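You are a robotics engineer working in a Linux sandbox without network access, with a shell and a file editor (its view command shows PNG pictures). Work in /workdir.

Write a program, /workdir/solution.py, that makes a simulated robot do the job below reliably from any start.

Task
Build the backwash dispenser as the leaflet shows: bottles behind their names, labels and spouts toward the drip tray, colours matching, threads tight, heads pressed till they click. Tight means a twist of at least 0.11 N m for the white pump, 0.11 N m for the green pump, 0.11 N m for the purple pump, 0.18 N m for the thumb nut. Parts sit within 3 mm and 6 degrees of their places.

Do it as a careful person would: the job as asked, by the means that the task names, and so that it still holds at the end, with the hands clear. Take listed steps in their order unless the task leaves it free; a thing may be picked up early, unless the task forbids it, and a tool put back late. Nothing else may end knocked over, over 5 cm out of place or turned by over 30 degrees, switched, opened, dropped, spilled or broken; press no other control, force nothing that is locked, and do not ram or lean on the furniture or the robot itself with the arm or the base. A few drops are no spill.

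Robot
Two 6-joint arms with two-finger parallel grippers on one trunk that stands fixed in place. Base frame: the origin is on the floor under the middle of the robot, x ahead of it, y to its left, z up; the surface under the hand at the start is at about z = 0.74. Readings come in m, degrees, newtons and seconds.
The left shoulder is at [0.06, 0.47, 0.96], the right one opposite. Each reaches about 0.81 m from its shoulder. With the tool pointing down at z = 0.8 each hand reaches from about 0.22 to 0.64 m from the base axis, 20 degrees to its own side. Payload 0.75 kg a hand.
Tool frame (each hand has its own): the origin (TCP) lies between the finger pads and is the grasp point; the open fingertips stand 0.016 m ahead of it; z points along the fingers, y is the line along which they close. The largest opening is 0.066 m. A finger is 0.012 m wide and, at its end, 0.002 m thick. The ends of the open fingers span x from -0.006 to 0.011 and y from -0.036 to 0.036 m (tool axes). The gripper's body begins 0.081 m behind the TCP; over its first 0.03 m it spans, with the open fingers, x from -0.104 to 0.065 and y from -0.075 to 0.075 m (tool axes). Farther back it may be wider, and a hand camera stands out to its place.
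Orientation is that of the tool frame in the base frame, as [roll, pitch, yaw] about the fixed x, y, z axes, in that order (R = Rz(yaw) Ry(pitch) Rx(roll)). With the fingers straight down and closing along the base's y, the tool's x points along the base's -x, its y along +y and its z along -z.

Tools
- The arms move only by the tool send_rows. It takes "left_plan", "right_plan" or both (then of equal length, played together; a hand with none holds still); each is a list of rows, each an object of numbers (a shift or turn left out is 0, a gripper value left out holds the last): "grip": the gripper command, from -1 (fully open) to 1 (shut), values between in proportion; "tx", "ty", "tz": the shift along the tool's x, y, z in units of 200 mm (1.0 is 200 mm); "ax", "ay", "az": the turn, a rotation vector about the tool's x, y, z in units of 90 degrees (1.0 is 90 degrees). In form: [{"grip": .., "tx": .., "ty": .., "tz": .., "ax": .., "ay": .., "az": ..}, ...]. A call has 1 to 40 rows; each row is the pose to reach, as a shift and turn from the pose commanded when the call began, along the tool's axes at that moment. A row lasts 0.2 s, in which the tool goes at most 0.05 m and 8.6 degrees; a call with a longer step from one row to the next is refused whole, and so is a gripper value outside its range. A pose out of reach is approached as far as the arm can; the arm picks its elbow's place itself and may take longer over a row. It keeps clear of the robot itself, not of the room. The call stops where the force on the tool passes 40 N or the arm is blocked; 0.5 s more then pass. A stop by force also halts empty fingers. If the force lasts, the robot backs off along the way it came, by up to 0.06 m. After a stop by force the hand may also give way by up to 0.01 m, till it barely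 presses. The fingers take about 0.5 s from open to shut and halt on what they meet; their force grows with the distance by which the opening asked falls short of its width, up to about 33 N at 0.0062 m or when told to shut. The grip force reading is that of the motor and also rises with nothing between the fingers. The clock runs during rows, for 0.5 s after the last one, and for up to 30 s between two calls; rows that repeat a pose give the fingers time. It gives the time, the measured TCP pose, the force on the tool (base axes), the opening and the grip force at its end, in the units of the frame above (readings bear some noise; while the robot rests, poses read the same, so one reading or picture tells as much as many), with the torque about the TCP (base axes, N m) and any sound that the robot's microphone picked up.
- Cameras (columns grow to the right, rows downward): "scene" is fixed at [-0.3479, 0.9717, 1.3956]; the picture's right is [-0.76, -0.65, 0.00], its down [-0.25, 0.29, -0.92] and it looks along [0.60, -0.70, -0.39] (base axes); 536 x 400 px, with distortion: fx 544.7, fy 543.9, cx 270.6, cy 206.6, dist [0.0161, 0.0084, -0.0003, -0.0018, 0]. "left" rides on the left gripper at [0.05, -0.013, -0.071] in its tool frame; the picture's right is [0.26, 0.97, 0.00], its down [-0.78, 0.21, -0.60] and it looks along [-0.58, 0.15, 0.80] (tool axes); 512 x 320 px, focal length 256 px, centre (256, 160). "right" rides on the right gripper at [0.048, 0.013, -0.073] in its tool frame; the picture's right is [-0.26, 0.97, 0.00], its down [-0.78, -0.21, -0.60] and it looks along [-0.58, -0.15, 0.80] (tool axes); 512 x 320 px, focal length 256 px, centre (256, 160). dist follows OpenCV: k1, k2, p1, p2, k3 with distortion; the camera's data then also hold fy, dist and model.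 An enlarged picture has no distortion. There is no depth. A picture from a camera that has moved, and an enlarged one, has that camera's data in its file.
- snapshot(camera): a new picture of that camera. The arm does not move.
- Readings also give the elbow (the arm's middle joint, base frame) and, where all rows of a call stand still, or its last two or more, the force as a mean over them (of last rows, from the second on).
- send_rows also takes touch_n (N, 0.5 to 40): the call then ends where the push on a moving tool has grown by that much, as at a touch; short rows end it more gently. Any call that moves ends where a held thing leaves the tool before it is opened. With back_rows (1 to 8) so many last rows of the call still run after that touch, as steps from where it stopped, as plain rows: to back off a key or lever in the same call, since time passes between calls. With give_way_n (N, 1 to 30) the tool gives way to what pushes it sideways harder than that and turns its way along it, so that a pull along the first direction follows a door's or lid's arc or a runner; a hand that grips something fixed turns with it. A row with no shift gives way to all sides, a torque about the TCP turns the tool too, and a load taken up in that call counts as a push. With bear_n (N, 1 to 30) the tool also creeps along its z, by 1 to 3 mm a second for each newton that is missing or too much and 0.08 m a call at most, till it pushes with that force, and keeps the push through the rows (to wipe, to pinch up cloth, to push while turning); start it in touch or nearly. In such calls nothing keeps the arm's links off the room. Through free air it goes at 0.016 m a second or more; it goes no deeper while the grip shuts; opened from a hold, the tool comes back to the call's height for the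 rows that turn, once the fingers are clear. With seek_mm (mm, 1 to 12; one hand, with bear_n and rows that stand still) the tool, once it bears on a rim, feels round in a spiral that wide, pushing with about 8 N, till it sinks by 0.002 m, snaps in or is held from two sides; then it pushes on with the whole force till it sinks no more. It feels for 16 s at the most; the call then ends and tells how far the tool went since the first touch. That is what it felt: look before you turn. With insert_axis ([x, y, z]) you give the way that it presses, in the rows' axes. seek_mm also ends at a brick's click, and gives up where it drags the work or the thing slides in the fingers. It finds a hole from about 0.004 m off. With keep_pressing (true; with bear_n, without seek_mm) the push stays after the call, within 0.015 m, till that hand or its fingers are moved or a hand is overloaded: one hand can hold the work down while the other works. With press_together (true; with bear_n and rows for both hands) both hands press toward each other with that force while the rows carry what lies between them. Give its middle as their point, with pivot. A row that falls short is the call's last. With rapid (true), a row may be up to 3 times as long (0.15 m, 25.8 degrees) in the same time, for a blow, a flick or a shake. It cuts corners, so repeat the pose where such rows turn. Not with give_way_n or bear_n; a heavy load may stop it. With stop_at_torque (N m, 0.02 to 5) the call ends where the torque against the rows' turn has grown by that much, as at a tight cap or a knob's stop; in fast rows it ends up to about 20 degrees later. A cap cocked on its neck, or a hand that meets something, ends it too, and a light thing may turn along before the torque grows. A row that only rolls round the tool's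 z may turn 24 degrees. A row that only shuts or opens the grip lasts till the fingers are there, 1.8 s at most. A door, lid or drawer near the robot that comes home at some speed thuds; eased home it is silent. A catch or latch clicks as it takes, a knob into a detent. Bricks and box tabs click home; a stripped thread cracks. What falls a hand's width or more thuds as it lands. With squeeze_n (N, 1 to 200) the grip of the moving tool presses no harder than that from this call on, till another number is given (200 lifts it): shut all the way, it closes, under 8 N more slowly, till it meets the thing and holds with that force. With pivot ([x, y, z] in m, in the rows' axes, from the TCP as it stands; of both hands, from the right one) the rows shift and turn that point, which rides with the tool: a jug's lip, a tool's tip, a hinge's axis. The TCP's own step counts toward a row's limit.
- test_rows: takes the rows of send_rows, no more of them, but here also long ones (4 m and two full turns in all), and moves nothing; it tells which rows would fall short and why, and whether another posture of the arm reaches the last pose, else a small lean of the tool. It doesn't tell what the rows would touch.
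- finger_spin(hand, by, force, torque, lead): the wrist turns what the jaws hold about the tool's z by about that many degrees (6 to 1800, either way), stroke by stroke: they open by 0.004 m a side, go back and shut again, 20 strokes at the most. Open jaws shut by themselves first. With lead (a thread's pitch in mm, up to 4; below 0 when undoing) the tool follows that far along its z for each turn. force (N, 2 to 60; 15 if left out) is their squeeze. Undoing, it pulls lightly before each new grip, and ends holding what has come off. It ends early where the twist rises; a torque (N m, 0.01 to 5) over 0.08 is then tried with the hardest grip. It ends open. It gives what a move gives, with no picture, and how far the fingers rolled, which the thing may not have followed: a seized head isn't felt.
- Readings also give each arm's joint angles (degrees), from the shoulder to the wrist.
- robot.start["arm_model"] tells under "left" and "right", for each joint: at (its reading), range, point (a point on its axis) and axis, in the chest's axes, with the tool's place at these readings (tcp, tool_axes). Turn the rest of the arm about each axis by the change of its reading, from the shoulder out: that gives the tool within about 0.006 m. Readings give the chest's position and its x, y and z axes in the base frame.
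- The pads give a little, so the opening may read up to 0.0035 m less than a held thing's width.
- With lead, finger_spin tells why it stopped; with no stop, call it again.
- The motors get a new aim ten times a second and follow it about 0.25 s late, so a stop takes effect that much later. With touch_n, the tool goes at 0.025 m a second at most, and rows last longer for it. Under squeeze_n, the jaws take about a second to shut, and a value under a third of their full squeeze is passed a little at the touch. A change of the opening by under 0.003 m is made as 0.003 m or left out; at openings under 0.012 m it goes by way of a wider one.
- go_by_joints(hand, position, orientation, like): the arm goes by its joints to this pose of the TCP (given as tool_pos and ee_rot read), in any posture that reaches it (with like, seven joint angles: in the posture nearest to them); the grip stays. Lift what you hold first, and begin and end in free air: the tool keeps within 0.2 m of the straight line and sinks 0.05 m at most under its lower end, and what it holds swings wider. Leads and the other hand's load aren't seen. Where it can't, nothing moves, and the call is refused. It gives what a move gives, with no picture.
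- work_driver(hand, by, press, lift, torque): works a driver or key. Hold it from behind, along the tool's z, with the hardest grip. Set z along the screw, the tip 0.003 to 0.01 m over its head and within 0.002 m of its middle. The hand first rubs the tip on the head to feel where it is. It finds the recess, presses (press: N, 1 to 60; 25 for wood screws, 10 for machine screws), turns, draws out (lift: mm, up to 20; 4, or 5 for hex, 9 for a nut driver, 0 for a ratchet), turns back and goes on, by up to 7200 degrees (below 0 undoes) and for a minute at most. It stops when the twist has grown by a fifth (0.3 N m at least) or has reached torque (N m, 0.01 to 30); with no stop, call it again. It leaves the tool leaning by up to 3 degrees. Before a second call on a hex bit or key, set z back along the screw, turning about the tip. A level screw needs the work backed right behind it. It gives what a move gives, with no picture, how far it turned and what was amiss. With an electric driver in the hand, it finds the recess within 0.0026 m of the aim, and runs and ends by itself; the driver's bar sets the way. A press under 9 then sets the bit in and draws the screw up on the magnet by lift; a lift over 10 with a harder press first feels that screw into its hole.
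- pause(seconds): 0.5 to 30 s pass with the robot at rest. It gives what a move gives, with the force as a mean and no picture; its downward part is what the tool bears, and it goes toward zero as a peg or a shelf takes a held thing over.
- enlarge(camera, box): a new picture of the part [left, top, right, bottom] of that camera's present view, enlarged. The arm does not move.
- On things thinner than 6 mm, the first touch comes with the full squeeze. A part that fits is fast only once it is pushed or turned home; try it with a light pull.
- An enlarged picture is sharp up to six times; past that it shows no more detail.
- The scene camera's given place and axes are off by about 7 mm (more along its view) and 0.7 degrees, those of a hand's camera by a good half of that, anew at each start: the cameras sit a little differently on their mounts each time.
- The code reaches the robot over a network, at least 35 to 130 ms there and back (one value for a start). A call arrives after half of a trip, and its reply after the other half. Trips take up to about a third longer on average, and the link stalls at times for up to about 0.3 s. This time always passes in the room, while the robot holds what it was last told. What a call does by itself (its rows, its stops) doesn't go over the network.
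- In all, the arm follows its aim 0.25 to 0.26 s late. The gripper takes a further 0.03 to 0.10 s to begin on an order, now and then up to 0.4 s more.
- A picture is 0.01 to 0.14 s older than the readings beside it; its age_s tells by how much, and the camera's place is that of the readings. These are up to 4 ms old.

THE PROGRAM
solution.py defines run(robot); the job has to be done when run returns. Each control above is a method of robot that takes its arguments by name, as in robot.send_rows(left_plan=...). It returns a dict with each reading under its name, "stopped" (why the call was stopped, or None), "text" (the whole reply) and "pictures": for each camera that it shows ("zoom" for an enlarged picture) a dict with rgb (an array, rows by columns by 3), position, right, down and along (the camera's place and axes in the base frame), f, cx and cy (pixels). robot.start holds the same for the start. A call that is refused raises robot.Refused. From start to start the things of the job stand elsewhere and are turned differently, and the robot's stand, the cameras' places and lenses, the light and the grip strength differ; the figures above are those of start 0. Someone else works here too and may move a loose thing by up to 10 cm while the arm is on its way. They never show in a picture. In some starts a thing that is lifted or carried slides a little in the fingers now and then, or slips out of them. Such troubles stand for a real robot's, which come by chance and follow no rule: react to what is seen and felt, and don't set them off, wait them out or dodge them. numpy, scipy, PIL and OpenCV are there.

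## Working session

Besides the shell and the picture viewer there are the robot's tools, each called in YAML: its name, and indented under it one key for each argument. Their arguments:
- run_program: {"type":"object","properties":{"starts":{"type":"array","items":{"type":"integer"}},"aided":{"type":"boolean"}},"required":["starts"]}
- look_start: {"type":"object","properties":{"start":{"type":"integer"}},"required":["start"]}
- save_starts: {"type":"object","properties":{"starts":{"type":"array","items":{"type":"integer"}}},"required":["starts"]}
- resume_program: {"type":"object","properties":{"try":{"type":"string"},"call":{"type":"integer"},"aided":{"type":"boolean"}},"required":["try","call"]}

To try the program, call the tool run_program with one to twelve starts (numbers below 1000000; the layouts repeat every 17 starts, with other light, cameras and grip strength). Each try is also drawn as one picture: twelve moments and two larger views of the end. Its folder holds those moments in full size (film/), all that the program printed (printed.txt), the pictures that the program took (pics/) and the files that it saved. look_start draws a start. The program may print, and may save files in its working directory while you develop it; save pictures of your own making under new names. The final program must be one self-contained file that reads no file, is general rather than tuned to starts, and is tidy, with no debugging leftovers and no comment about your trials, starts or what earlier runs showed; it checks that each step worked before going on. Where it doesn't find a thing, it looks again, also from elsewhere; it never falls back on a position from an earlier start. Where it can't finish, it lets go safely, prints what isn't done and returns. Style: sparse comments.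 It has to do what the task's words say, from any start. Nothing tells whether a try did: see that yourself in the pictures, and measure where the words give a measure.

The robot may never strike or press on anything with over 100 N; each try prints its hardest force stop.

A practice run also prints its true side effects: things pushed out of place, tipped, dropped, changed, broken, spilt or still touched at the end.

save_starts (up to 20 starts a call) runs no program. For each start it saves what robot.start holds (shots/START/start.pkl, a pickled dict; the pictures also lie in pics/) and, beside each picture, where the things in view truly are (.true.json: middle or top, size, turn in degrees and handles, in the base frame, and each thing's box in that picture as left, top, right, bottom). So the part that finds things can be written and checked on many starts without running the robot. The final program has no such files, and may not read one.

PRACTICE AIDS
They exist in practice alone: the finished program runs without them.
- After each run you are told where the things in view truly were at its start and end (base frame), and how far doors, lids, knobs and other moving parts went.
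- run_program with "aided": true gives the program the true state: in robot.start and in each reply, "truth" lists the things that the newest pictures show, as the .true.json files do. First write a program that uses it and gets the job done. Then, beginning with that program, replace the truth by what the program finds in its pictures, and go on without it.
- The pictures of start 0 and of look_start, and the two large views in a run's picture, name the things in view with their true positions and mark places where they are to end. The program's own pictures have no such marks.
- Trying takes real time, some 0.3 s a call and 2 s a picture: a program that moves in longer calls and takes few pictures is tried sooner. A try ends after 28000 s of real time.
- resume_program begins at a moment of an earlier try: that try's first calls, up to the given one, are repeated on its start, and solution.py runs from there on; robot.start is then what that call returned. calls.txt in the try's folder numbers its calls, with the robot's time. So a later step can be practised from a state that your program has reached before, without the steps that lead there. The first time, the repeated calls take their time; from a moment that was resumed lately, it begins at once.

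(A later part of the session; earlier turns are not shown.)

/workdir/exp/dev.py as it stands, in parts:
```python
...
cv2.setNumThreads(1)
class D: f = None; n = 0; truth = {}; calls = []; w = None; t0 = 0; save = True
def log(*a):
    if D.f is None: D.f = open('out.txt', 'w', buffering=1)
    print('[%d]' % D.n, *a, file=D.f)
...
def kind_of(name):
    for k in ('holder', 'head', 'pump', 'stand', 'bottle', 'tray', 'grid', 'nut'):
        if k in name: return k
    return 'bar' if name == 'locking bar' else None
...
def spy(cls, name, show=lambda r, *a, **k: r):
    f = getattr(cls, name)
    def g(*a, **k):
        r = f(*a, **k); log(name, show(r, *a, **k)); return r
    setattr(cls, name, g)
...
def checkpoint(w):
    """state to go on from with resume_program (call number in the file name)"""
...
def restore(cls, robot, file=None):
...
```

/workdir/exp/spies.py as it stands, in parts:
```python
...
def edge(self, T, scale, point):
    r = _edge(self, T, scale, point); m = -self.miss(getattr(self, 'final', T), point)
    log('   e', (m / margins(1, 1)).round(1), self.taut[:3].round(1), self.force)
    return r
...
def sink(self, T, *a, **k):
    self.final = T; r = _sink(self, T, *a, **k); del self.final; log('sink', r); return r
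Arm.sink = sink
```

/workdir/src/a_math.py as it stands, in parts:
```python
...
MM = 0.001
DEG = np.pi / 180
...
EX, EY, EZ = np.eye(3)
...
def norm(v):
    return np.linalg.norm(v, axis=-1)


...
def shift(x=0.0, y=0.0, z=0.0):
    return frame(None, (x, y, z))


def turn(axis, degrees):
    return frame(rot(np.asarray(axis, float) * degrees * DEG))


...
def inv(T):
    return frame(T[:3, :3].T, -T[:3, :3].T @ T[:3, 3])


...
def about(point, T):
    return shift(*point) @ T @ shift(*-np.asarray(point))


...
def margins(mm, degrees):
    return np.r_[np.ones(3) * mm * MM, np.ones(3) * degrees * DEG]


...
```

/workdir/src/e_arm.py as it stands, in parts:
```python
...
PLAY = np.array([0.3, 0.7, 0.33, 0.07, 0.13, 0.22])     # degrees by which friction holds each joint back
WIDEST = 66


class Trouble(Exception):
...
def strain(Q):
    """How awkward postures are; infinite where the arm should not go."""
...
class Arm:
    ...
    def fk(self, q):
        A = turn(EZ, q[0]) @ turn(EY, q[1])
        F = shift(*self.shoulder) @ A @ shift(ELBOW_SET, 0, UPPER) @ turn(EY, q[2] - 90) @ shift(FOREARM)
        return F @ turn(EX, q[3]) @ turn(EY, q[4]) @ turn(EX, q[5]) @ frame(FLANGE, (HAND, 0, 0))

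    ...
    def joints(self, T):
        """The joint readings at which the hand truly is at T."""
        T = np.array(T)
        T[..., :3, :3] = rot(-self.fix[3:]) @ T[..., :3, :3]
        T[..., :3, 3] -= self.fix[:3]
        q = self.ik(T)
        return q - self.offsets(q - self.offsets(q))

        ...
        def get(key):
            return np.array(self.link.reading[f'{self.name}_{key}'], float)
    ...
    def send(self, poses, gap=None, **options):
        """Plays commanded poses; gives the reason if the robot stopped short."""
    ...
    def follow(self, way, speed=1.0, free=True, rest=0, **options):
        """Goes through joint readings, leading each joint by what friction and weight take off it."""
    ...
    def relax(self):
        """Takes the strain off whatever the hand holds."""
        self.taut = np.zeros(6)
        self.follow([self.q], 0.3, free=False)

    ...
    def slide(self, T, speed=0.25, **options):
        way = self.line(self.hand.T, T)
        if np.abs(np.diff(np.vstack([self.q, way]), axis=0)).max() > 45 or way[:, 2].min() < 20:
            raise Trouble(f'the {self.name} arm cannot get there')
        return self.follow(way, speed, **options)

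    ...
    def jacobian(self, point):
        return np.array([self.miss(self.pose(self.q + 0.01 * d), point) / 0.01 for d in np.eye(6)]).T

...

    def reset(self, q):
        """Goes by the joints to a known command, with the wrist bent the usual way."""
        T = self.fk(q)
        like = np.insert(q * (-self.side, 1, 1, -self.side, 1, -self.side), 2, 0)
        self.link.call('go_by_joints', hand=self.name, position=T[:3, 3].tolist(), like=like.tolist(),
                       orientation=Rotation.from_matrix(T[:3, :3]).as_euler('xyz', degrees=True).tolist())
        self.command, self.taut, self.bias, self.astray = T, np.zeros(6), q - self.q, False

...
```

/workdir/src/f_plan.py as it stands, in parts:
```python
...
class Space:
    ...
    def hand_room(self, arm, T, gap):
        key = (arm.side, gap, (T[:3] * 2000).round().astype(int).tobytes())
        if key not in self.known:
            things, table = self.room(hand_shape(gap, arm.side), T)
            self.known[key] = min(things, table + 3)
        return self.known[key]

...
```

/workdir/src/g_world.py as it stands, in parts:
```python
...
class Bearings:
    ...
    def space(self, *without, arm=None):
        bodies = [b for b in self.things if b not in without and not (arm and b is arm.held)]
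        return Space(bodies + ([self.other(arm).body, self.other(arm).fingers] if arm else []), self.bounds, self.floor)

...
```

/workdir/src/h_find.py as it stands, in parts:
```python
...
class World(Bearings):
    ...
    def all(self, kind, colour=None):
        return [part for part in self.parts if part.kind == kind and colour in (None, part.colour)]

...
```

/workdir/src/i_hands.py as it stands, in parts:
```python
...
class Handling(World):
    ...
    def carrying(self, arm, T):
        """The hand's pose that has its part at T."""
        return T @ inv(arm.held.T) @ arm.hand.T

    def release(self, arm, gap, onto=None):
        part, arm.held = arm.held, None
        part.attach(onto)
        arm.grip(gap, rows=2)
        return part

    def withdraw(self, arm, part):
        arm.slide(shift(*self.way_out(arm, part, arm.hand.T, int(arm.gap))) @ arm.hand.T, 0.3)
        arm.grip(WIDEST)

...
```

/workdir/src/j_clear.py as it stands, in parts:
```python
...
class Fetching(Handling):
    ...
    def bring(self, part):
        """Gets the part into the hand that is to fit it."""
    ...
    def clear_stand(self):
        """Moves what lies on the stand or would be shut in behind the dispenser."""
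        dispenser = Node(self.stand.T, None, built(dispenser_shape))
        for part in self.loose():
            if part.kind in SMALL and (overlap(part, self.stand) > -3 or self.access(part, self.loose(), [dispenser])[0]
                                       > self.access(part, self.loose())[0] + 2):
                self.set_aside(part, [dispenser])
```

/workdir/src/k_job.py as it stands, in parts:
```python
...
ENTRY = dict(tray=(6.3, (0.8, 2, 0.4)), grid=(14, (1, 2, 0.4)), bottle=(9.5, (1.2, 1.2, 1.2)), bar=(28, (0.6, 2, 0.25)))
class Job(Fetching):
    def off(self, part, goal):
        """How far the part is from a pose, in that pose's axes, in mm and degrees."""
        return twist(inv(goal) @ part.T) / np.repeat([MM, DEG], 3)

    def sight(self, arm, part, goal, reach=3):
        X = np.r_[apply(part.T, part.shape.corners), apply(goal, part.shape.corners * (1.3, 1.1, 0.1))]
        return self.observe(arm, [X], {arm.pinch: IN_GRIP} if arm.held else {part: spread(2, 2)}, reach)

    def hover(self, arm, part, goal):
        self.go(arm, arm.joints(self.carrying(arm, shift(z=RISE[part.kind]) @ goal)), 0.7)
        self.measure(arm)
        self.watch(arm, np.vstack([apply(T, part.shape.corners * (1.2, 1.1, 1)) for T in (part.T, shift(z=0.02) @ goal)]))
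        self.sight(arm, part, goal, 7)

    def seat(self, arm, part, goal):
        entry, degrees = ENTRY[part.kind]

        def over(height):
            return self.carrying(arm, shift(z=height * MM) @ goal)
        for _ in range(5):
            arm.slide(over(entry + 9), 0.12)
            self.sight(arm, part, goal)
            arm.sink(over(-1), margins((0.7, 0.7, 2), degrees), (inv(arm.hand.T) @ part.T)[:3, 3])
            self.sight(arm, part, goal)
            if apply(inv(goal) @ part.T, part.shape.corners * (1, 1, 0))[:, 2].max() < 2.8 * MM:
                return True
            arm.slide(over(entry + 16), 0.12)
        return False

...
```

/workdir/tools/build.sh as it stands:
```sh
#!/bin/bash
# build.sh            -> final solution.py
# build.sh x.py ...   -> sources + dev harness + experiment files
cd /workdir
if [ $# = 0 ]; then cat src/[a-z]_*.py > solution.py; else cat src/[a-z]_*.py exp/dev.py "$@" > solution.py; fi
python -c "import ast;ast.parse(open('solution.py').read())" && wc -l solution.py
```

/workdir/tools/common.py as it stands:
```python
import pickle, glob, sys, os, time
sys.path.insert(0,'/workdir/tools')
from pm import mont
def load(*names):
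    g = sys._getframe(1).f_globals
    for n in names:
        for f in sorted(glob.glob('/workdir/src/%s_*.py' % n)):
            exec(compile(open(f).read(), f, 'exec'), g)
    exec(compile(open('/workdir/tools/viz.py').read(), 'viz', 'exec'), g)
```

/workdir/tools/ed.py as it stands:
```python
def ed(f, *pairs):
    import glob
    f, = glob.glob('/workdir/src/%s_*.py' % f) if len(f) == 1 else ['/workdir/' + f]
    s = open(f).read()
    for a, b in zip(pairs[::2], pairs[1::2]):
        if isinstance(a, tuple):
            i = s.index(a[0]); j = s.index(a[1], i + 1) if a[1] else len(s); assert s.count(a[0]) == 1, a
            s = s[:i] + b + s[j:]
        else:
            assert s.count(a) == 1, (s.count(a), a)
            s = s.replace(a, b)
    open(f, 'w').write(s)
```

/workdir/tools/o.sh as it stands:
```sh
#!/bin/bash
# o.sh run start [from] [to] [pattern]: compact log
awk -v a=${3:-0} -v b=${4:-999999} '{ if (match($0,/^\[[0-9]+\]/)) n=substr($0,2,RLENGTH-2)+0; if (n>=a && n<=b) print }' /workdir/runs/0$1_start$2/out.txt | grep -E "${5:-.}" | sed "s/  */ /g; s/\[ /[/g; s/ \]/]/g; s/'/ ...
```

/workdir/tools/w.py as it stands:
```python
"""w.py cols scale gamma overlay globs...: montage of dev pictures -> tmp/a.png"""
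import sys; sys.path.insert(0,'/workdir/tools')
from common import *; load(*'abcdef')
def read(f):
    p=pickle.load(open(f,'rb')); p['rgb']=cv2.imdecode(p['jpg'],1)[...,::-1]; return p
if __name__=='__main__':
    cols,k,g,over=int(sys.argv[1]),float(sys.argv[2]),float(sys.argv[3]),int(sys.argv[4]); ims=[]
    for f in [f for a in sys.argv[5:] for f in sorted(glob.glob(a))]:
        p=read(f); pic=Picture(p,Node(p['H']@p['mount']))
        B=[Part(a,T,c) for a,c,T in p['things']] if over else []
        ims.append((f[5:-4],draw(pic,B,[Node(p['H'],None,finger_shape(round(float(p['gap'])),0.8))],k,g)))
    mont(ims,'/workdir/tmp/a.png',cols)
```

run_program:
  starts: [35,37]
  aided: true

```text
start 35: the program ran to its end; ended at 234 s after 241 calls; force stops 0; side effects: bw grid is still touched; picture: runs/020_start35/film.png
truly, at the start (base frame, m): shampoo refill bottle middle [0.517, 0.447, 0.802], turned -103.0 degrees; conditioner refill bottle middle [0.425, 0.418, 0.802], turned -135.0 degrees; toner refill bottle middle [0.468, 0.329, 0.802], turned -51.0 degrees; locking bar middle [0.606, 0.432, 0.758], turned -86.0 degrees; drip tray middle [0.444, -0.038, 0.749], turned -86.0 degrees; drip grid middle [0.394, 0.212, 0.755], turned -84.0 degrees; white pump middle [0.421, -0.257, 0.752], turned -41.0 degrees; white pump head middle [0.587, -0.234, 0.749], turned -75.0 degrees; green pump middle [0.442, 0.061, 0.761], turned -6.0 degrees; green pump head middle [0.568, -0.397, 0.749], turned 81.0 degrees; purple pump middle [0.742, -0.227, 0.759], turned -81.0 degrees; purple pump head middle [0.596, -0.179, 0.749], turned -99.0 degrees; thumb nut middle [0.469, -0.178, 0.748], turned 158.0 degrees; thumb nut middle [0.47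, -0.368, 0.748], turned -144.0 degrees; dispenser stand middle [0.588, 0.102, 0.804], turned -88.0 degrees
truly, at the end (base frame, m): shampoo refill bottle middle [0.517, 0.447, 0.802], turned -103.0 degrees; conditioner refill bottle middle [0.425, 0.418, 0.802], turned -135.0 degrees; toner refill bottle middle [0.468, 0.329, 0.802], turned -51.0 degrees; locking bar middle [0.606, 0.432, 0.758], turned -86.0 degrees; drip tray middle [0.564, 0.101, 0.761], turned -88.0 degrees; drip grid middle [0.564, 0.102, 0.794], turned 92.0 degrees; white pump middle [0.421, -0.258, 0.752], turned -41.0 degrees; white pump head middle [0.587, -0.234, 0.749], turned -75.0 degrees; green pump middle [0.348, 0.518, 0.751], turned -156.0 degrees; green pump head middle [0.568, -0.397, 0.749], turned 81.0 degrees; thumb nut middle [0.469, -0.178, 0.748], turned 158.0 degrees; thumb nut middle [0.47, -0.368, 0.748], turned -144.0 degrees; dispenser stand middle [0.589, 0.102, 0.804], turned -88.0 degrees; pump holder middle [0.702, -0.184, 0.796], turned -86.0 degrees; bar rest middle [0.606, 0.432, 0.747], turned -86.0 degrees; leaflet middle [0.879, 0.148, 0.873], turned -95.0 degrees
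<run_path>.Trouble: the grid does not go in

start 37: the program ran to its end; ended at 113 s after 132 calls; force stops 0; side effects: bw tray is still touched; picture: runs/020_start37/film.png
truly, at the start (base frame, m): shampoo refill bottle middle [0.472, 0.313, 0.802], turned -81.0 degrees; conditioner refill bottle middle [0.392, 0.344, 0.802], turned 121.0 degrees; toner refill bottle middle [0.409, 0.141, 0.802], turned -81.0 degrees; locking bar middle [0.576, 0.284, 0.758], turned -97.0 degrees; drip tray middle [0.391, -0.148, 0.749], turned -92.0 degrees; drip grid middle [0.285, -0.088, 0.755], turned 85.0 degrees; white pump middle [0.601, -0.5, 0.752], turned 1.0 degrees; white pump head middle [0.342, -0.294, 0.749], turned -98.0 degrees; green pump middle [0.339, -0.456, 0.752], turned -64.0 degrees; green pump head middle [0.465, -0.398, 0.749], turned -89.0 degrees; purple pump middle [0.276, -0.436, 0.755], turned 69.0 degrees; purple pump head middle [0.459, -0.288, 0.749], turned 60.0 degrees; thumb nut middle [0.269, -0.384, 0.748], turned -100.0 degrees; thumb nut middle [0.528, -0.492, 0.748], turned 112.0 degrees; pump holder middle [0.57, -0.333, 0.796], turned -93.0 degrees; dispenser stand middle [0.529, -0.031, 0.804], turned -93.0 degrees
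truly, at the end (base frame, m): shampoo refill bottle middle [0.472, 0.313, 0.802], turned -81.0 degrees; conditioner refill bottle middle [0.392, 0.344, 0.802], turned 121.0 degrees; toner refill bottle middle [0.409, 0.141, 0.802], turned -81.0 degrees; locking bar middle [0.576, 0.284, 0.758], turned -97.0 degrees; drip tray middle [0.506, -0.033, 0.781], turned 87.0 degrees; drip grid middle [0.285, -0.088, 0.755], turned 85.0 degrees; white pump middle [0.601, -0.5, 0.752], turned 1.0 degrees; green pump middle [0.339, -0.456, 0.752], turned -64.0 degrees; green pump head middle [0.465, -0.398, 0.749], turned -89.0 degrees; purple pump middle [0.276, -0.436, 0.755], turned 69.0 degrees; purple pump head middle [0.459, -0.288, 0.749], turned 60.0 degrees; thumb nut middle [0.528, -0.492, 0.748], turned 112.0 degrees; dispenser stand middle [0.529, -0.031, 0.804], turned -93.0 degrees; leaflet middle [0.765, -0.101, 0.873], turned -83.0 degrees; bar rest middle [0.576, 0.284, 0.747], turned -97.0 degrees; pump holder middle [0.57, -0.333, 0.796], turned -93.0 degrees
<run_path>.Trouble: the tray does not go in
```

```bash
cd /workdir && tools/o.sh 20 35 36 125 "sight|sink| e "; echo; tools/o.sh 20 37 20 64 "sight|sink| e "
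```

```text
[38] sight [1.23 -1.03 15.94 0.02 -1.45 -0.2] sc 0.95/89 stand 0.94 F [-1.9 1.2 0.4] err [0.1 -0.1 0.9] tilt 0
[39] e [0.3 -1. 17. 0.1 -1.3 -0.2] [-1. 1. -1.] [-0.8 0.6 1.]
[40] e [1.4 -1.1 16.1 0.1 -1.3 0.2] [-1. 1. -1.] [-1. 0.4 0.6]
[41] e [-1.5 -0.4 13.3 0.3 -0.6 0.1] [-1. 1. -1.] [-3.3 1.8 1.2]
[42] e [0.5 -0.4 13.6 0.3 -1. 0.3] [-1. 1. -1.] [-1.1 0.9 0.9]
[43] e [0.1 -0.4 11.8 0.6 -1.2 0.1] [-1. 1. -1.] [-2.1 1.8 -0.3]
[44] e [-0.5 -0. 8.8 0.7 -1. 0.1] [-1. 1. -1.] [-3.2 1.2 0.3]
[45] e [-0.8 -0.1 4.7 0.8 -1.1 -0.1] [-1. 1. -1.] [-3.9 2.2 2.1]
[46] e [-1. -0.7 2.9 0.7 -1. -0.3] [-1. 1. -1.] [-7.6 4.7 3.9]
[47] e [-0.7 -0.7 2.4 0.7 -1. -0.3] [-1. 1. -1.] [-5.8 5.8 6.6]
[48] e [-0.3 -0.6 2.1 0.7 -1. -0.2] [-1. 1. -1.] [-5.9 3.8 9.]
[49] e [-0.1 -0.6 2.2 0.7 -0.9 -0.1] [-1. 1. -1.] [-12.4 8.7 8.5]
[50] e [-0.1 -0.6 2.2 0.7 -0.9 -0.1] [-1. 1. -1.] [-8.5 5.9 9.4]
[51] e [-0. -0.6 2.2 0.7 -0.9 -0.1] [-1. 1. -1.] [-9.7 6. 9.5]
[52] e [0. -0.6 2.1 0.7 -0.9 -0.1] [-1. 1. -1.] [-15.6 10.2 14.4]
[52] sink False
[55] sight [-0.67 -0.29 2.25 0.48 -0.07 -0.31] sc 0.92/69 stand 0.92 F [-15.6 10.2 14.4] err [-0.6 0.5 1.3] tilt 1
[60] sight [2.41 1.57 14.98 0.02 -0.81 0.62] sc 0.96/88 stand 0.94 F [-5.8 2.5 0.5] err [0.2 -0.4 1.] tilt 0
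[61] e [0.2 1.1 15.3 -0.2 0. 0.] [1. 1. -1.] [-6.5 3.3 1.6]
[62] e [-0.3 0.7 14.5 -0.4 0.4 -0.1] [1. 1. -1.] [-5.3 2.3 1.2]
[63] e [1. 0.5 12.1 -0.3 0.7 -0.] [1. 1. -1.] [-5. 2.5 0.4]
[64] e [0.7 -0.3 10.7 -0.6 1.1 0.3] [1. 1. -1.] [-4.6 1.5 1.6]
[65] e [-0.3 -0. 6.8 -0.4 1.5 -0.1] [1. 1. -1.] [-6.3 2.9 0.7]
[66] e [-0.2 0.3 4.1 -0.2 1.5 -0.] [1. 1. -1.] [-9.5 5.3 4.]
[67] e [-0.1 0.3 4. -0.2 1.5 -0.] [1. 1. -1.] [-10.7 5.7 6.2]
[68] e [0.1 0.2 4. -0.3 1.5 -0.] [1. 1. -1.] [-13.2 7.6 8.6]
[69] e [0.1 0.2 4. -0.3 1.5 -0.] [1. 1. -1.] [-14.1 8. 9.9]
[70] e [0.2 0.1 4. -0.3 1.5 -0.] [1. 1. -1.] [-15.9 8.4 11.]
[71] e [0.2 -0. 3.9 -0.4 1.6 -0.1] [1. 1. -1.] [-16.9 10.2 13.9]
[72] e [0.2 -0.1 4. -0.5 1.6 -0.1] [1. 1. -1.] [-16.6 10.6 13.1]
[72] sink False
[75] sight [-0.32 -0.03 3.36 -0.29 2.07 -0.18] sc 0.97/68 stand 0.93 F [-16.6 10.6 13.1] err [0. -0.1 0.4] tilt 3
[80] sight [1.2 -0.09 16.77 0.04 -0.73 0.2] sc 0.96/88 stand 0.95 F [0. -0.2 1.1] err [0.1 -0.1 0.8] tilt 0
[81] e [1.2 0.2 16.3 0.2 -0.8 0.3] [-0.5 0.7 1.] [2.4 -0.9 -0.1]
[82] e [0.2 0.6 14.4 0.2 -0.9 0.] [-0.5 0.7 1.] [1.6 -0.8 -0.7]
[83] e [-1.9 0.6 10.9 0.1 -0.6 -0.] [-0.5 1. 1.] [-3.9 2. 0.8]
[84] e [-1.2 0.7 9.4 0.1 -0.9 -0.] [-0.5 1. 1.] [-1.4 1.2 1.]
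[85] e [-1.7 1. 6.7 0.2 -0.7 -0.1] [-0.5 1. 1.] [-5.3 3.5 0.9]
[86] e [0.3 -1.2 6.6 -0.1 -1.3 0.] [-0.5 1. 1.] [-1.4 0.6 2.1]
[87] e [0.4 -1.2 6.7 -0.2 -1.3 0.1] [-0.5 1. 1.] [-2.1 0.9 1.6]
[88] e [0.2 -1.2 6.5 -0.1 -1.3 0.1] [-0.5 1. 1.] [0.9 -1.1 0.4]
[89] e [-1.1 0.3 5.4 0.3 -1. -0.] [-0.5 1. 1.] [-3.1 2.1 0.1]
[90] e [-0.6 0.4 2.3 0.5 -1.2 0.1] [-0.5 1. 1.] [-6.1 2.5 2.3]
[91] e [-0.5 -0. 2.3 0.5 -1.2 -0.2] [-0.5 1. 1.] [-11. 6.2 6.3]
[92] e [-0.7 -1. 2.5 0.1 -1.1 -0.2] [-0.5 1. 1.] [-9.4 5.7 8.1]
[93] e [-0.7 -1. 2.3 0.2 -1.1 -0.3] [-0.5 1. 1.] [-8.2 5.5 9.3]
[94] e [-0.6 -1.1 2.3 0.2 -1.1 -0.3] [-0.5 1. 1.] [-9.7 4.6 9.2]
[95] e [-0.7 -1.1 2.2 0.2 -1.1 -0.3] [-0.5 1. 1.] [-7.4 4.1 9.9]
[96] e [-0.7 -1.1 2.2 0.2 -1.1 -0.3] [-0.5 1. 1.] [-7.3 4.5 9.1]
[96] sink False
[99] sight [-1.08 -1.9 1.63 0.19 -1.06 -0.34] sc 0.96/65 stand 0.93 F [-7.3 4.5 9.1] err [-0.1 -1.1 0.6] tilt 0
[105] sight [-1.46 -2.81 0.53 -0.01 -1.44 -0.05] sc 0.99/100 stand 0.92 F [6. -2.8 -1.2] err [0.5 -2. 0.5] tilt 0
[122] sight [0.76 -2.59 40.39 -0.03 -0.01 0.65] sc 0.92/235 stand 0.92 F [0. 0.3 0.5] err [0.2 0.5 1.4] tilt 0

[20] sight [0.35 1.44 38.87 0.27 -1.65 0.31] sc 0.89/100 stand 0.91 F [0.1 -0.5 0.6] err [-0.8 0.7 0.9] tilt 0
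[24] sight [0.52 -1.5 14. -0.41 -0.86 -0.04] sc 0.93/101 stand 0.91 F [-3.6 -3.2 1.1] err [-0.7 -0.1 1.] tilt 1
[25] e [1. -1.4 12.7 -0.6 -0.8 -0.] [-1. 1. -1.] [-4.4 -4.4 1.7]
[26] e [-0.3 0.2 11. -0.3 -0.3 -0.] [-1. 1. -1.] [-5.5 -4.4 0.6]
[27] e [-0.9 -0.1 8.2 -0.4 -0.1 0.] [-1. 1. -1.] [-5.1 -3.8 0.6]
[28] e [-0.5 -0.1 5.3 -0.4 -0.1 0.] [-1. 1. -1.] [-5.9 -3.1 1.1]
[29] e [-0.4 0.1 3.3 -0.3 -0.1 0.1] [-1. 1. -1.] [-5.1 -4.6 2.3]
[30] e [0. 0.5 3.3 -0.1 -0.1 0.1] [-1. 1. -1.] [-8.5 -5.9 4.7]
[31] e [0. 0.6 3.3 -0.1 -0.1 0.1] [-1. 1. -1.] [-6.3 -4. 4.4]
[32] e [0.2 0.8 3.3 -0.2 -0.2 0.1] [-1. 1. -1.] [-5.7 -4.1 4.9]
[33] e [0.1 0.8 3.2 -0.2 -0.2 0.2] [-1. 1. -1.] [-5.8 -4.3 7.1]
[34] e [0.1 0.8 3.2 -0.2 -0.2 0.2] [-1. 1. -1.] [-6. -4.6 8.3]
[35] e [0.2 0.8 3.1 -0.2 -0.2 0.2] [-1. 1. -1.] [-7.2 -5.5 9.8]
[35] sink False
[38] sight [-0.22 1.73 2.61 -0.71 1.71 -0.31] sc 0.97/88 stand 0.90 F [-7.2 -5.5 9.8] err [0.2 1.1 0.6] tilt 2
[43] sight [1.07 -1.51 15.18 0.56 -1.73 0.38] sc 0.97/100 stand 0.91 F [0.1 2. 0.6] err [-0.3 -0.3 1.2] tilt 1
[44] e [-0.1 -0.5 16.4 0.7 -1.4 0.2] [-0.2 1. 1.] [-2. -0.9 -0.1]
[45] e [1. 0.5 15.8 1.2 -1.7 -0.2] [-0.2 1. 1.] [-0.2 0.1 1.]
[46] e [-0.8 -0.8 12.6 0.1 -0.4 0.1] [-0.2 1. -1.] [-5.1 -4.9 0.4]
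[47] e [-1.2 -0.6 9.8 0.1 -0.1 -0.] [-0.2 1. -1.] [-5.4 -3.8 0.8]
[48] e [0.4 -0. 8.8 -0.2 0.1 -0.4] [-0.2 1. -1.] [-5.3 -3.8 0.6]
[49] e [-0.1 1.3 7.2 0.1 0.2 0.] [-0.2 1. -1.] [-6.6 -5.5 3.5]
[50] e [-0.1 1.5 7.1 0.1 0.2 0.] [-0.2 1. -1.] [-1.8 -0.6 1.8]
[51] e [-0.4 0.5 5.1 -0.6 0.4 0.] [-0.2 1. -1.] [-0.6 -1. 0.9]
[52] e [-0.5 0.9 3.1 -0.5 0.3 0.] [-0.2 1. -1.] [-5. -3.7 1.6]
[53] e [-0.4 1. 2.8 -0.5 0.2 -0.] [-0.2 1. -1.] [-6.9 -5.7 5.5]
[54] e [-0.3 1. 2.7 -0.5 0.2 -0.] [-0.2 1. -1.] [-9.1 -7.4 6.2]
[55] e [-0.3 1. 2.5 -0.8 0.3 0.] [-0.2 1. -1.] [-11.6 -8.5 6.7]
[56] e [-0.2 1.1 2.5 -0.8 0.3 0.] [-0.2 1. -1.] [-10.7 -7.7 9.3]
[57] e [-0.2 1.1 2.5 -0.8 0.3 0.] [-0.2 1. -1.] [-10.3 -7.4 8.2]
[58] e [-0.2 1.1 2.5 -0.8 0.3 0.] [-0.2 1. -1.] [-10.5 -8.3 8.8]
[58] sink False
[61] sight [-0.26 1.86 2.53 -0.92 1.9 -0.36] sc 0.97/89 stand 0.91 F [-10.5 -8.3 8.8] err [0.2 1.3 0.5] tilt 2
```

```bash
cd /workdir && tools/o.sh 20 35 125 175 "sight|sink| e " | cut -c1-120; python tools/w.py 2 1.7 1.6 1 $(ls runs/020_start35/p001[2-7]*z.pkl | sed -n '2,3p')
```

```text
[126] sight [-0.74 -1.51 21.21 -0.26 1.02 0.15] sc 0.88/243 stand 0.93 F [-4.2 4. 0.5] err [-0.6 0.4 1.2] tilt 0
[127] e [0.4 0.9 20.1 0.3 -0.8 -0.2] [0.6 1. -0.9] [-2.8 3.1 0.6]
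[128] e [0.7 -1.9 19.5 -0.4 -0.9 -0.] [0.6 1. -0.9] [-3.7 1.4 0.5]
[129] e [-0.3 -1. 18.1 -0.2 -0.6 0.1] [0.6 1. -0.9] [-0.8 0.3 -0.2]
[130] e [0. -1.3 17.7 -0.3 -0.7 -0.1] [0.6 1. -0.9] [-2.2 1.6 0.1]
[131] e [0.2 0.5 16.8 0.3 -0.7 -0.1] [0.6 1. -0.9] [-3.6 2. 0.]
[132] e [1. -0.1 16.5 0.1 -0.8 0.1] [0.6 1. -0.9] [-3.5 2.2 0.3]
[133] e [2.2 -1. 16.2 -0.1 -1.2 0.] [0.6 1. -0.9] [0.4 -0.2 2.1]
[134] e [1.5 -0.9 16.2 -0.1 -0.8 0.1] [0.6 1. -0.9] [0.2 0.6 3.3]
[135] e [1.4 -0.9 16.2 -0.1 -0.8 0.1] [0.6 1. -0.9] [-0.9 1.5 3.3]
[136] e [-0.2 -0.3 16.7 0.1 -0.2 0.4] [0.6 1. -0.9] [-3.1 3. 2.8]
[137] e [0.6 0. 15.6 0.2 -0.3 0.1] [0.6 1. -0.9] [-4.2 4.1 4.]
[137] sink False
[140] sight [0.02 0.09 15.12 0.06 -1.19 0.03] sc 0.86/236 stand 0.92 F [-4.2 4.1 4.] err [0.3 -0.1 1.1] tilt 0
[145] sight [0.46 1.77 23.29 0.5 1.6 -0.18] sc 0.86/225 stand 0.92 F [2.3 -1.9 0.3] err [0.2 0.3 1.3] tilt 2
[146] e [-0.3 1.3 22.8 0.2 -1.7 -0.] [0.4 0.6 1.] [1.9 -2.4 -0.5]
[147] e [0.3 0.1 23.3 -0. -1.9 -0.] [0.4 0.6 1.] [2. -2.3 0.3]
[148] e [1.1 0.2 22.2 -0.3 -2.2 0.3] [0.4 1. 1.] [1.4 -1.3 -0.2]
[149] e [-1.9 0.7 19.4 0. -1.4 -0.2] [0.4 1. 1.] [-1.3 1.2 0.9]
[150] e [-2. 0.4 17. 0. -1.4 -0.] [0.4 1. 1.] [-3.6 3. 0.5]
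[151] e [1.8 -0.4 18.2 -0.4 -2.3 0.2] [0.4 1. 1.] [0.1 0.9 0.1]
[152] e [1. 0.8 18. -0.2 -2.1 0.3] [0.4 1. 1.] [-0.5 1.2 0.4]
[153] e [-0.4 -1. 15.2 -0.3 -1.8 -0.1] [0.4 1. 1.] [-1.1 1. 0.3]
[154] e [0.1 -1.4 15.1 -0.5 -2. -0.2] [0.4 1. 1.] [-2.8 0.9 3.2]
[155] e [-0. -1.4 14.9 -0.5 -2. -0.1] [0.4 1. 1.] [-2.8 1.8 1.8]
[156] e [-0. -1.3 14.9 -0.5 -2. -0.1] [0.4 1. 1.] [-1.7 1.6 2.7]
[157] e [0.1 -1.3 15. -0.5 -2. -0.1] [0.4 1. 1.] [-2.2 1.6 2.2]
[158] e [0.2 -0.3 14.9 0. -2.1 0.2] [0.4 1. 1.] [-3.5 0.9 3.2]
[159] e [0.8 0.1 13.8 0.1 -2.1 0.4] [0.4 1. 1.] [-4.8 5.2 4.9]
[159] sink False
[162] sight [-0.61 0.34 13.33 0.71 2.21 -0.07] sc 0.85/225 stand 0.92 F [-4.8 5.2 4.9] err [0.1 0.8 1.3] tilt 3
[167] sight [-0.73 1.13 25.64 0.45 0.88 -0.12] sc 0.88/238 stand 0.93 F [-0.3 -0.6 1.7] err [0.6 0.9 1.6] tilt 1
[168] e [-0.9 0.8 24.6 -0.1 -0.4 -0.] [0.8 1. 1.] [-1.8 0.8 -0.2]
[169] e [-0.9 0.8 21.4 -0.1 -0.4 0.2] [0.8 1. 1.] [-2.6 2.1 0.6]
[170] e [-0.1 -0.1 18.8 -0.2 -0.5 0.1] [0.8 1. 1.] [-2.7 1.4 0.4]
[171] e [-0.4 0. 15.9 -0.2 -0.4 0.] [0.8 1. 1.] [-2.4 1.8 0.5]
[172] e [0.6 -1. 15.2 -0.4 -0.6 0.] [0.8 1. 1.] [-0.3 0.3 1.6]
[173] e [0.5 -1. 12.6 -0.4 -0.6 -0.] [0.8 1. 1.] [-0.7 0.4 0.6]
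[174] e [0.4 -1. 10.2 -0.5 -0.6 -0.] [0.8 1. 1.] [-1.3 -0.8 1.5]
[175] e [-1.3 1.4 4.7 0.1 -0.1 -0.] [0.8 1. 1.] [-3.7 2.5 1.9]
```

View /workdir/tmp/a.png

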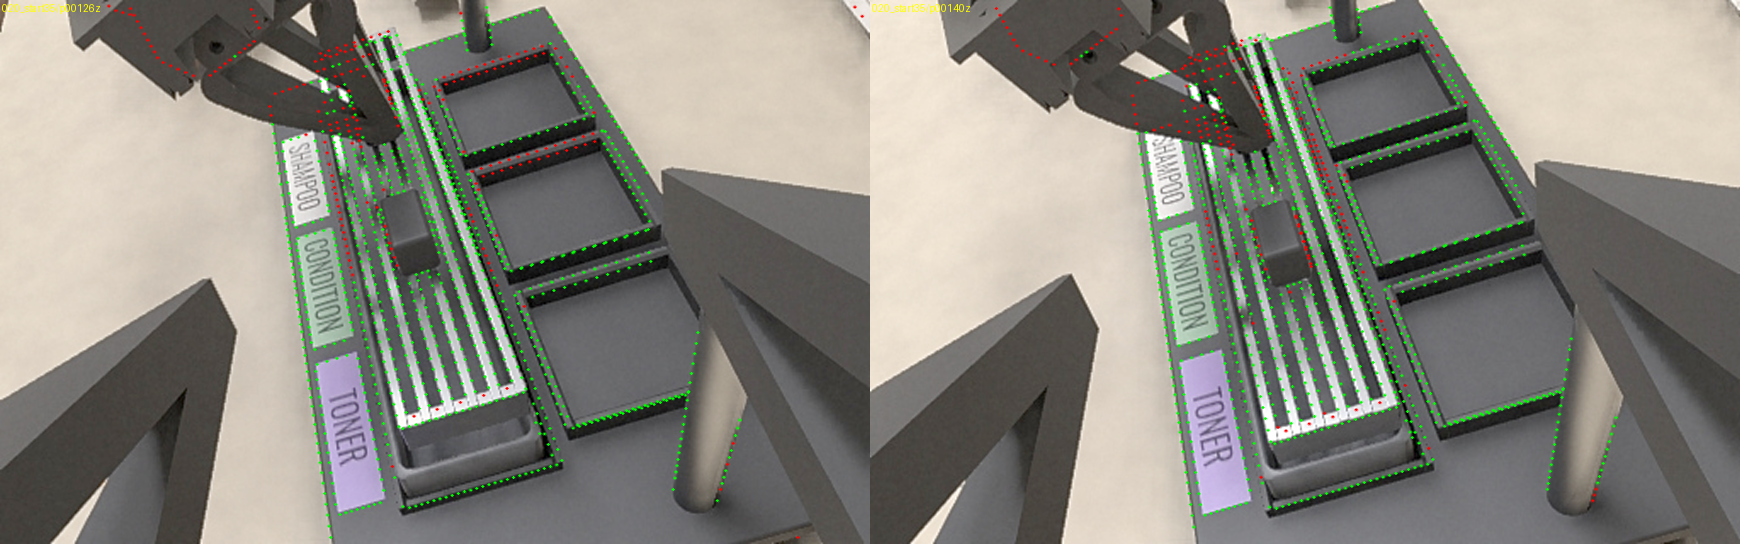

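```bash
cd /workdir && export PYTHONPATH=tools; python - <<'E'
from ed import ed
ed('e',"WIDEST = 66\n","STIFF = np.array([200, 220, 200, 200, 200, 20]) * DEG ** 2      # J per square degree\nWIDEST = 66\n",
'    def reset(','''    def wiggle(self, T, point, force, radius=0.0, yaw=0.0, rows=36):
        """Presses straight down while the hand spirals round the upright through T, and comes back to it."""
        J, scale, miss = self.jacobian(point), margins(0.3, (1.5, 1.5, 0.2)), self.miss(T, point) * (1, 1, 0, 1, 1, 1)
        steer = np.linalg.pinv(J / scale[:, None] * (1, 0, 1, 1, 1, 1), 1e-3) / scale
        poses, last = [], self.q
        for k in range(1, rows + 1):
            reach = radius * MM * np.interp(k / rows, (0, 0.85, 1), (0.2, 1, 0))
            d = reach * np.cos(0.7 * k), reach * np.sin(0.7 * k), 0, 0, 0, yaw * DEG * np.sin(k * 4 * np.pi / rows)
            q = self.q + steer @ (miss + d) - J[2] * force * min(k / 3, 1) / STIFF
            self.taut, last = np.clip(self.taut + (q - last) / 0.12, -1, 1), q
            poses.append(self.fk(q + self.bias + self.taut * PLAY))
        return self.send(poses)

    def reset(''')
ed('k',('    def seat(',None),'''    def enter(self, arm, part, goal):
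        """Lowers the held part past the rim of its seat."""
        entry, inside, degrees = ENTRY[part.kind]
        scale = margins((0.7, 0.7, 2), degrees)

        def over(height):
            return self.carrying(arm, shift(z=height * MM) @ goal)
        for attempt in range(6):
            arm.slide(over(entry + 9), 0.12)
            self.sight(arm, part, goal)
            point = (inv(arm.hand.T) @ part.T)[:3, 3]
            for radius in (1.6, 2.2 + 0.3 * attempt):
                if not arm.sink(over(0), scale, point) and self.off(part, goal)[2] > inside:
                    arm.wiggle(over(0), point, 3, radius, 0.4)
            self.sight(arm, part, goal)
            if self.off(part, goal)[2] < inside:
                return True
            arm.slide(over(entry + 16), 0.12)
        return False

    def install(self, part):
        move = self.bring(part)
        arm = move.arm
        self.hover(arm, part, move.goal)
        if not self.enter(arm, part, move.goal):
            raise Trouble(f'the {part} does not go in')
        arm.relax()
        self.release(arm, move.gap, self.stand)
        self.withdraw(arm, part)
        self.sight(arm, part, move.goal)

    def arc(self, arm, H, axis, gap, space, limit=6):
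        """The turns about an upright axis, from the most clockwise on, that the hand can make from H."""
        turns = np.arange(-120, 121, 5)
        poses = [about(axis, turn(EZ, a)) @ H for a in turns]
        Q = arm.joints(poses)
        ends = []
        for step in (-1, 1):
            k = len(turns) // 2
            while (0 <= k + step < len(turns) and strain(Q[k + step]) < limit and np.abs(Q[k + step] - Q[k]).max() < 20
                   and space.hand_room(arm, poses[k + step], gap) > 2.5):
                k += step
            ends.append(turns[k])
        return ends

    def swing(self, arm, H, axis, start, end, sink=0.0, speed=1.0, **options):
        s = np.linspace(0, 1, int(abs(end - start) / 4) + 2)[1:]
        poses = [shift(z=-sink * k) @ about(axis, turn(EZ, start + k * (end - start))) @ H for k in s]
        return arm.follow(arm.joints(poses), speed, **options)
''',
('ENTRY = ','\n'),"""ENTRY = dict(tray=(6.3, 4.6, (0.6, 1.2, 0.4)), grid=(14, 8, (0.7, 1.5, 0.3)), bottle=(9.5, 4.5, (1, 1, 1)),
             bar=(28, 8, (0.5, 1.2, 0.2)), nut=(12, 10, (1, 1, 5)))""")
ed('exp/spies.py','Arm.sink = sink\n','''Arm.sink = sink
spy(Arm, 'wiggle', lambda r, a, T, point, *b, **k: ((-a.miss(T, point) / margins(1, 1)).round(1), a.force))
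def START(): return int(os.getcwd().split('start')[-1])
def truth_of(part):
    T = [t for t in D.w.link.reading.get('truth') or [] if kind_of(t['name']) == part.kind]
    t = min(T, key=lambda t: norm(t['centre'] - part.middle)) if T else None
    return t and (t['centre'], t['foot_top_z'], t['yaw'], t['tilt'])
''',"log('   e',","D.edges and log('   e',","log('sink', r)","log('sink', r, (-self.miss(T, a[1]) / margins(1, 1)).round(1), self.force)")
ed('exp/dev.py','save = True','save = True; edges = False')
E
cat > exp/e12.py <<'E'
@guarded
def run(robot):
    w = restore(Job, robot)
    if START() in (35, 37):
        w.clear_stand()
        for kind in ('tray', 'grid', 'bottle', 'bar'):
            for p in w.all(kind):
                w.install(p); checkpoint(w)
        return
    part = min(w.all('nut'), key=lambda p: p.p[0]); D.edges = True
    move = w.bring(part); arm, goal = move.arm, move.goal
    w.hover(arm, part, goal); w.extra = goal; checkpoint(w)
    log('enter', w.enter(arm, part, goal), truth_of(part))
    checkpoint(w)
E
tools/build.sh exp/spies.py exp/e12.py
```

```text
2255 solution.py
```

run_program:
  starts: [35,37,36,38]
  aided: true

```text
start 35: the program ran to its end; ended at 284 s after 227 calls; force stops 1, the hardest at 40 N; side effects: bw bottle conditioner is still touched; picture: runs/021_start35/film.png
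truly, at the start (base frame, m): shampoo refill bottle middle [0.517, 0.447, 0.802], turned -103.0 degrees; conditioner refill bottle middle [0.425, 0.418, 0.802], turned -135.0 degrees; toner refill bottle middle [0.468, 0.329, 0.802], turned -51.0 degrees; locking bar middle [0.606, 0.432, 0.758], turned -86.0 degrees; drip tray middle [0.444, -0.038, 0.749], turned -86.0 degrees; drip grid middle [0.394, 0.212, 0.755], turned -84.0 degrees; white pump middle [0.421, -0.257, 0.752], turned -41.0 degrees; white pump head middle [0.587, -0.234, 0.749], turned -75.0 degrees; green pump middle [0.442, 0.061, 0.761], turned -6.0 degrees; green pump head middle [0.568, -0.397, 0.749], turned 81.0 degrees; purple pump middle [0.742, -0.227, 0.759], turned -81.0 degrees; purple pump head middle [0.596, -0.179, 0.749], turned -99.0 degrees; thumb nut middle [0.469, -0.178, 0.748], turned 158.0 degrees; thumb nut middle [0.47, -0.368, 0.748], turned -144.0 degrees; dispenser stand middle [0.588, 0.102, 0.804], turned -88.0 degrees
truly, at the end (base frame, m): shampoo refill bottle middle [0.621, 0.173, 0.814], turned -87.0 degrees; conditioner refill bottle middle [0.423, 0.417, 0.853], turned -135.0 degrees; toner refill bottle middle [0.627, 0.034, 0.814], turned -88.0 degrees; locking bar middle [0.606, 0.432, 0.758], turned -86.0 degrees; drip tray middle [0.564, 0.1, 0.761], turned -88.0 degrees; drip grid middle [0.565, 0.1, 0.771], turned 92.0 degrees; white pump middle [0.421, -0.258, 0.752], turned -41.0 degrees; white pump head middle [0.587, -0.234, 0.749], turned -75.0 degrees; green pump middle [0.348, 0.519, 0.751], turned -156.0 degrees; green pump head middle [0.568, -0.397, 0.749], turned 81.0 degrees; purple pump middle [0.742, -0.227, 0.759], turned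 -81.0 degrees; purple pump head middle [0.596, -0.179, 0.749], turned -99.0 degrees; thumb nut middle [0.469, -0.178, 0.748], turned 158.0 degrees; thumb nut middle [0.47, -0.368, 0.748], turned -144.0 degrees; bar rest middle [0.606, 0.432, 0.747], turned -86.0 degrees; dispenser stand middle [0.588, 0.102, 0.804], turned -88.0 degrees
<run_path>.Trouble: the left arm finds no free way

start 37: the program ran to its end; ended at 216 s after 190 calls; force stops 0; side effects: bw bottle shampoo is still touched; picture: runs/021_start37/film.png
truly, at the start (base frame, m): shampoo refill bottle middle [0.472, 0.313, 0.802], turned -81.0 degrees; conditioner refill bottle middle [0.392, 0.344, 0.802], turned 121.0 degrees; toner refill bottle middle [0.409, 0.141, 0.802], turned -81.0 degrees; locking bar middle [0.576, 0.284, 0.758], turned -97.0 degrees; drip tray middle [0.391, -0.148, 0.749], turned -92.0 degrees; drip grid middle [0.285, -0.088, 0.755], turned 85.0 degrees; white pump middle [0.601, -0.5, 0.752], turned 1.0 degrees; white pump head middle [0.342, -0.294, 0.749], turned -98.0 degrees; green pump middle [0.339, -0.456, 0.752], turned -64.0 degrees; green pump head middle [0.465, -0.398, 0.749], turned -89.0 degrees; purple pump middle [0.276, -0.436, 0.755], turned 69.0 degrees; purple pump head middle [0.459, -0.288, 0.749], turned 60.0 degrees; thumb nut middle [0.269, -0.384, 0.748], turned -100.0 degrees; thumb nut middle [0.528, -0.492, 0.748], turned 112.0 degrees; pump holder middle [0.57, -0.333, 0.796], turned -93.0 degrees; dispenser stand middle [0.529, -0.031, 0.804], turned -93.0 degrees
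truly, at the end (base frame, m): shampoo refill bottle middle [0.471, 0.312, 0.852], turned -82.0 degrees; conditioner refill bottle middle [0.565, -0.033, 0.814], turned -92.0 degrees; toner refill bottle middle [0.561, -0.103, 0.814], turned -93.0 degrees; locking bar middle [0.576, 0.284, 0.758], turned -97.0 degrees; drip tray middle [0.505, -0.029, 0.761], turned 87.0 degrees; drip grid middle [0.506, -0.029, 0.771], turned -93.0 degrees; white pump middle [0.601, -0.5, 0.752], turned 1.0 degrees; white pump head middle [0.342, -0.294, 0.749], turned -98.0 degrees; green pump middle [0.339, -0.456, 0.752], turned -64.0 degrees; green pump head middle [0.465, -0.398, 0.749], turned -89.0 degrees; purple pump middle [0.276, -0.436, 0.755], turned 69.0 degrees; purple pump head middle [0.459, -0.288, 0.749], turned 60.0 degrees; thumb nut middle [0.269, -0.384, 0.748], turned -100.0 degrees; thumb nut middle [0.528, -0.492, 0.748], turned 112.0 degrees; bar rest middle [0.576, 0.284, 0.747], turned -97.0 degrees; dispenser stand middle [0.529, -0.031, 0.804], turned -93.0 degrees
<run_path>.Trouble: the left arm finds no free way

start 36: the program ran to its end; ended at 73 s after 63 calls; force stops 0; side effects: bw nut is still touched; picture: runs/021_start36/film.png
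truly, at the start (base frame, m): shampoo refill bottle middle [0.517, 0.334, 0.802], turned -85.0 degrees; conditioner refill bottle middle [0.525, 0.501, 0.802], turned -10.0 degrees; toner refill bottle middle [0.532, 0.232, 0.802], turned -130.0 degrees; locking bar middle [0.648, 0.342, 0.758], turned -93.0 degrees; drip tray middle [0.433, -0.097, 0.749], turned 82.0 degrees; drip grid middle [0.371, 0.336, 0.755], turned 88.0 degrees; white pump middle [0.41, -0.349, 0.752], turned 175.0 degrees; white pump head middle [0.497, -0.28, 0.749], turned -78.0 degrees; green pump middle [0.383, -0.25, 0.752], turned 148.0 degrees; green pump head middle [0.495, -0.416, 0.749], turned 27.0 degrees; purple pump middle [0.645, -0.273, 0.756], turned -93.0 degrees; purple pump head middle [0.533, -0.194, 0.749], turned 54.0 degrees; thumb nut middle [0.358, -0.361, 0.748], turned 86.0 degrees; thumb nut middle [0.345, -0.423, 0.748], turned 5.0 degrees; dispenser stand middle [0.574, 0.021, 0.804], turned -93.0 degrees; pump holder middle [0.613, -0.282, 0.796], turned -93.0 degrees
truly, at the end (base frame, m): shampoo refill bottle middle [0.517, 0.334, 0.802], turned -85.0 degrees; conditioner refill bottle middle [0.525, 0.501, 0.802], turned -10.0 degrees; toner refill bottle middle [0.532, 0.232, 0.802], turned -130.0 degrees; locking bar middle [0.648, 0.342, 0.758], turned -93.0 degrees; drip tray middle [0.433, -0.097, 0.749], turned 82.0 degrees; drip grid middle [0.371, 0.336, 0.755], turned 88.0 degrees; white pump middle [0.41, -0.349, 0.752], turned 175.0 degrees; white pump head middle [0.497, -0.28, 0.749], turned -78.0 degrees; green pump middle [0.383, -0.25, 0.752], turned 148.0 degrees; green pump head middle [0.495, -0.416, 0.749], turned 27.0 degrees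; purple pump middle [0.645, -0.273, 0.756], turned -93.0 degrees; purple pump head middle [0.533, -0.194, 0.749], turned 54.0 degrees; thumb nut middle [0.358, -0.361, 0.748], turned 86.0 degrees; thumb nut middle [0.617, 0.147, 0.87], turned 85.0 degrees; dispenser stand middle [0.574, 0.021, 0.804], turned -93.0 degrees; bar rest middle [0.648, 0.342, 0.747], turned -93.0 degrees

start 38: the program ran to its end; ended at 44 s after 45 calls; force stops 0; side effects: bw nut is still touched; picture: runs/021_start38/film.png
truly, at the start (base frame, m): shampoo refill bottle middle [0.488, 0.295, 0.802], turned -72.0 degrees; conditioner refill bottle middle [0.532, 0.426, 0.802], turned -13.0 degrees; toner refill bottle middle [0.492, 0.195, 0.802], turned -66.0 degrees; locking bar middle [0.621, 0.284, 0.758], turned -110.0 degrees; drip tray middle [0.356, -0.161, 0.749], turned -101.0 degrees; drip grid middle [0.384, 0.208, 0.755], turned -103.0 degrees; white pump middle [0.338, -0.335, 0.755], turned -57.0 degrees; white pump head middle [0.452, -0.354, 0.749], turned -101.0 degrees; green pump middle [0.613, -0.471, 0.752], turned 11.0 degrees; green pump head middle [0.428, -0.425, 0.749], turned -120.0 degrees; purple pump middle [0.648, -0.263, 0.755], turned -31.0 degrees; purple pump head middle [0.445, -0.246, 0.749], turned -105.0 degrees; thumb nut middle [0.685, -0.387, 0.748], turned -142.0 degrees; thumb nut middle [0.355, -0.508, 0.748], turned 88.0 degrees; pump holder middle [0.546, -0.321, 0.796], turned -101.0 degrees; dispenser stand middle [0.53, -0.026, 0.804], turned -96.0 degrees
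truly, at the end (base frame, m): shampoo refill bottle middle [0.488, 0.295, 0.802], turned -72.0 degrees; conditioner refill bottle middle [0.532, 0.426, 0.802], turned -13.0 degrees; toner refill bottle middle [0.492, 0.195, 0.802], turned -66.0 degrees; locking bar middle [0.621, 0.284, 0.758], turned -110.0 degrees; drip tray middle [0.356, -0.161, 0.749], turned -101.0 degrees; drip grid middle [0.384, 0.208, 0.755], turned -103.0 degrees; white pump middle [0.338, -0.335, 0.755], turned -57.0 degrees; white pump head middle [0.452, -0.354, 0.749], turned -101.0 degrees; green pump middle [0.613, -0.471, 0.752], turned 11.0 degrees; green pump head middle [0.428, -0.425, 0.749], turned -120.0 degrees; purple pump middle [0.648, -0.263, 0.755], turned -31.0 degrees; purple pump head middle [0.445, -0.246, 0.749], turned -105.0 degrees; thumb nut middle [0.685, -0.387, 0.748], turned -142.0 degrees; thumb nut middle [0.551, -0.157, 0.87], turned 31.0 degrees; dispenser stand middle [0.53, -0.026, 0.804], turned -96.0 degrees; pump holder middle [0.546, -0.321, 0.796], turned -101.0 degrees
```

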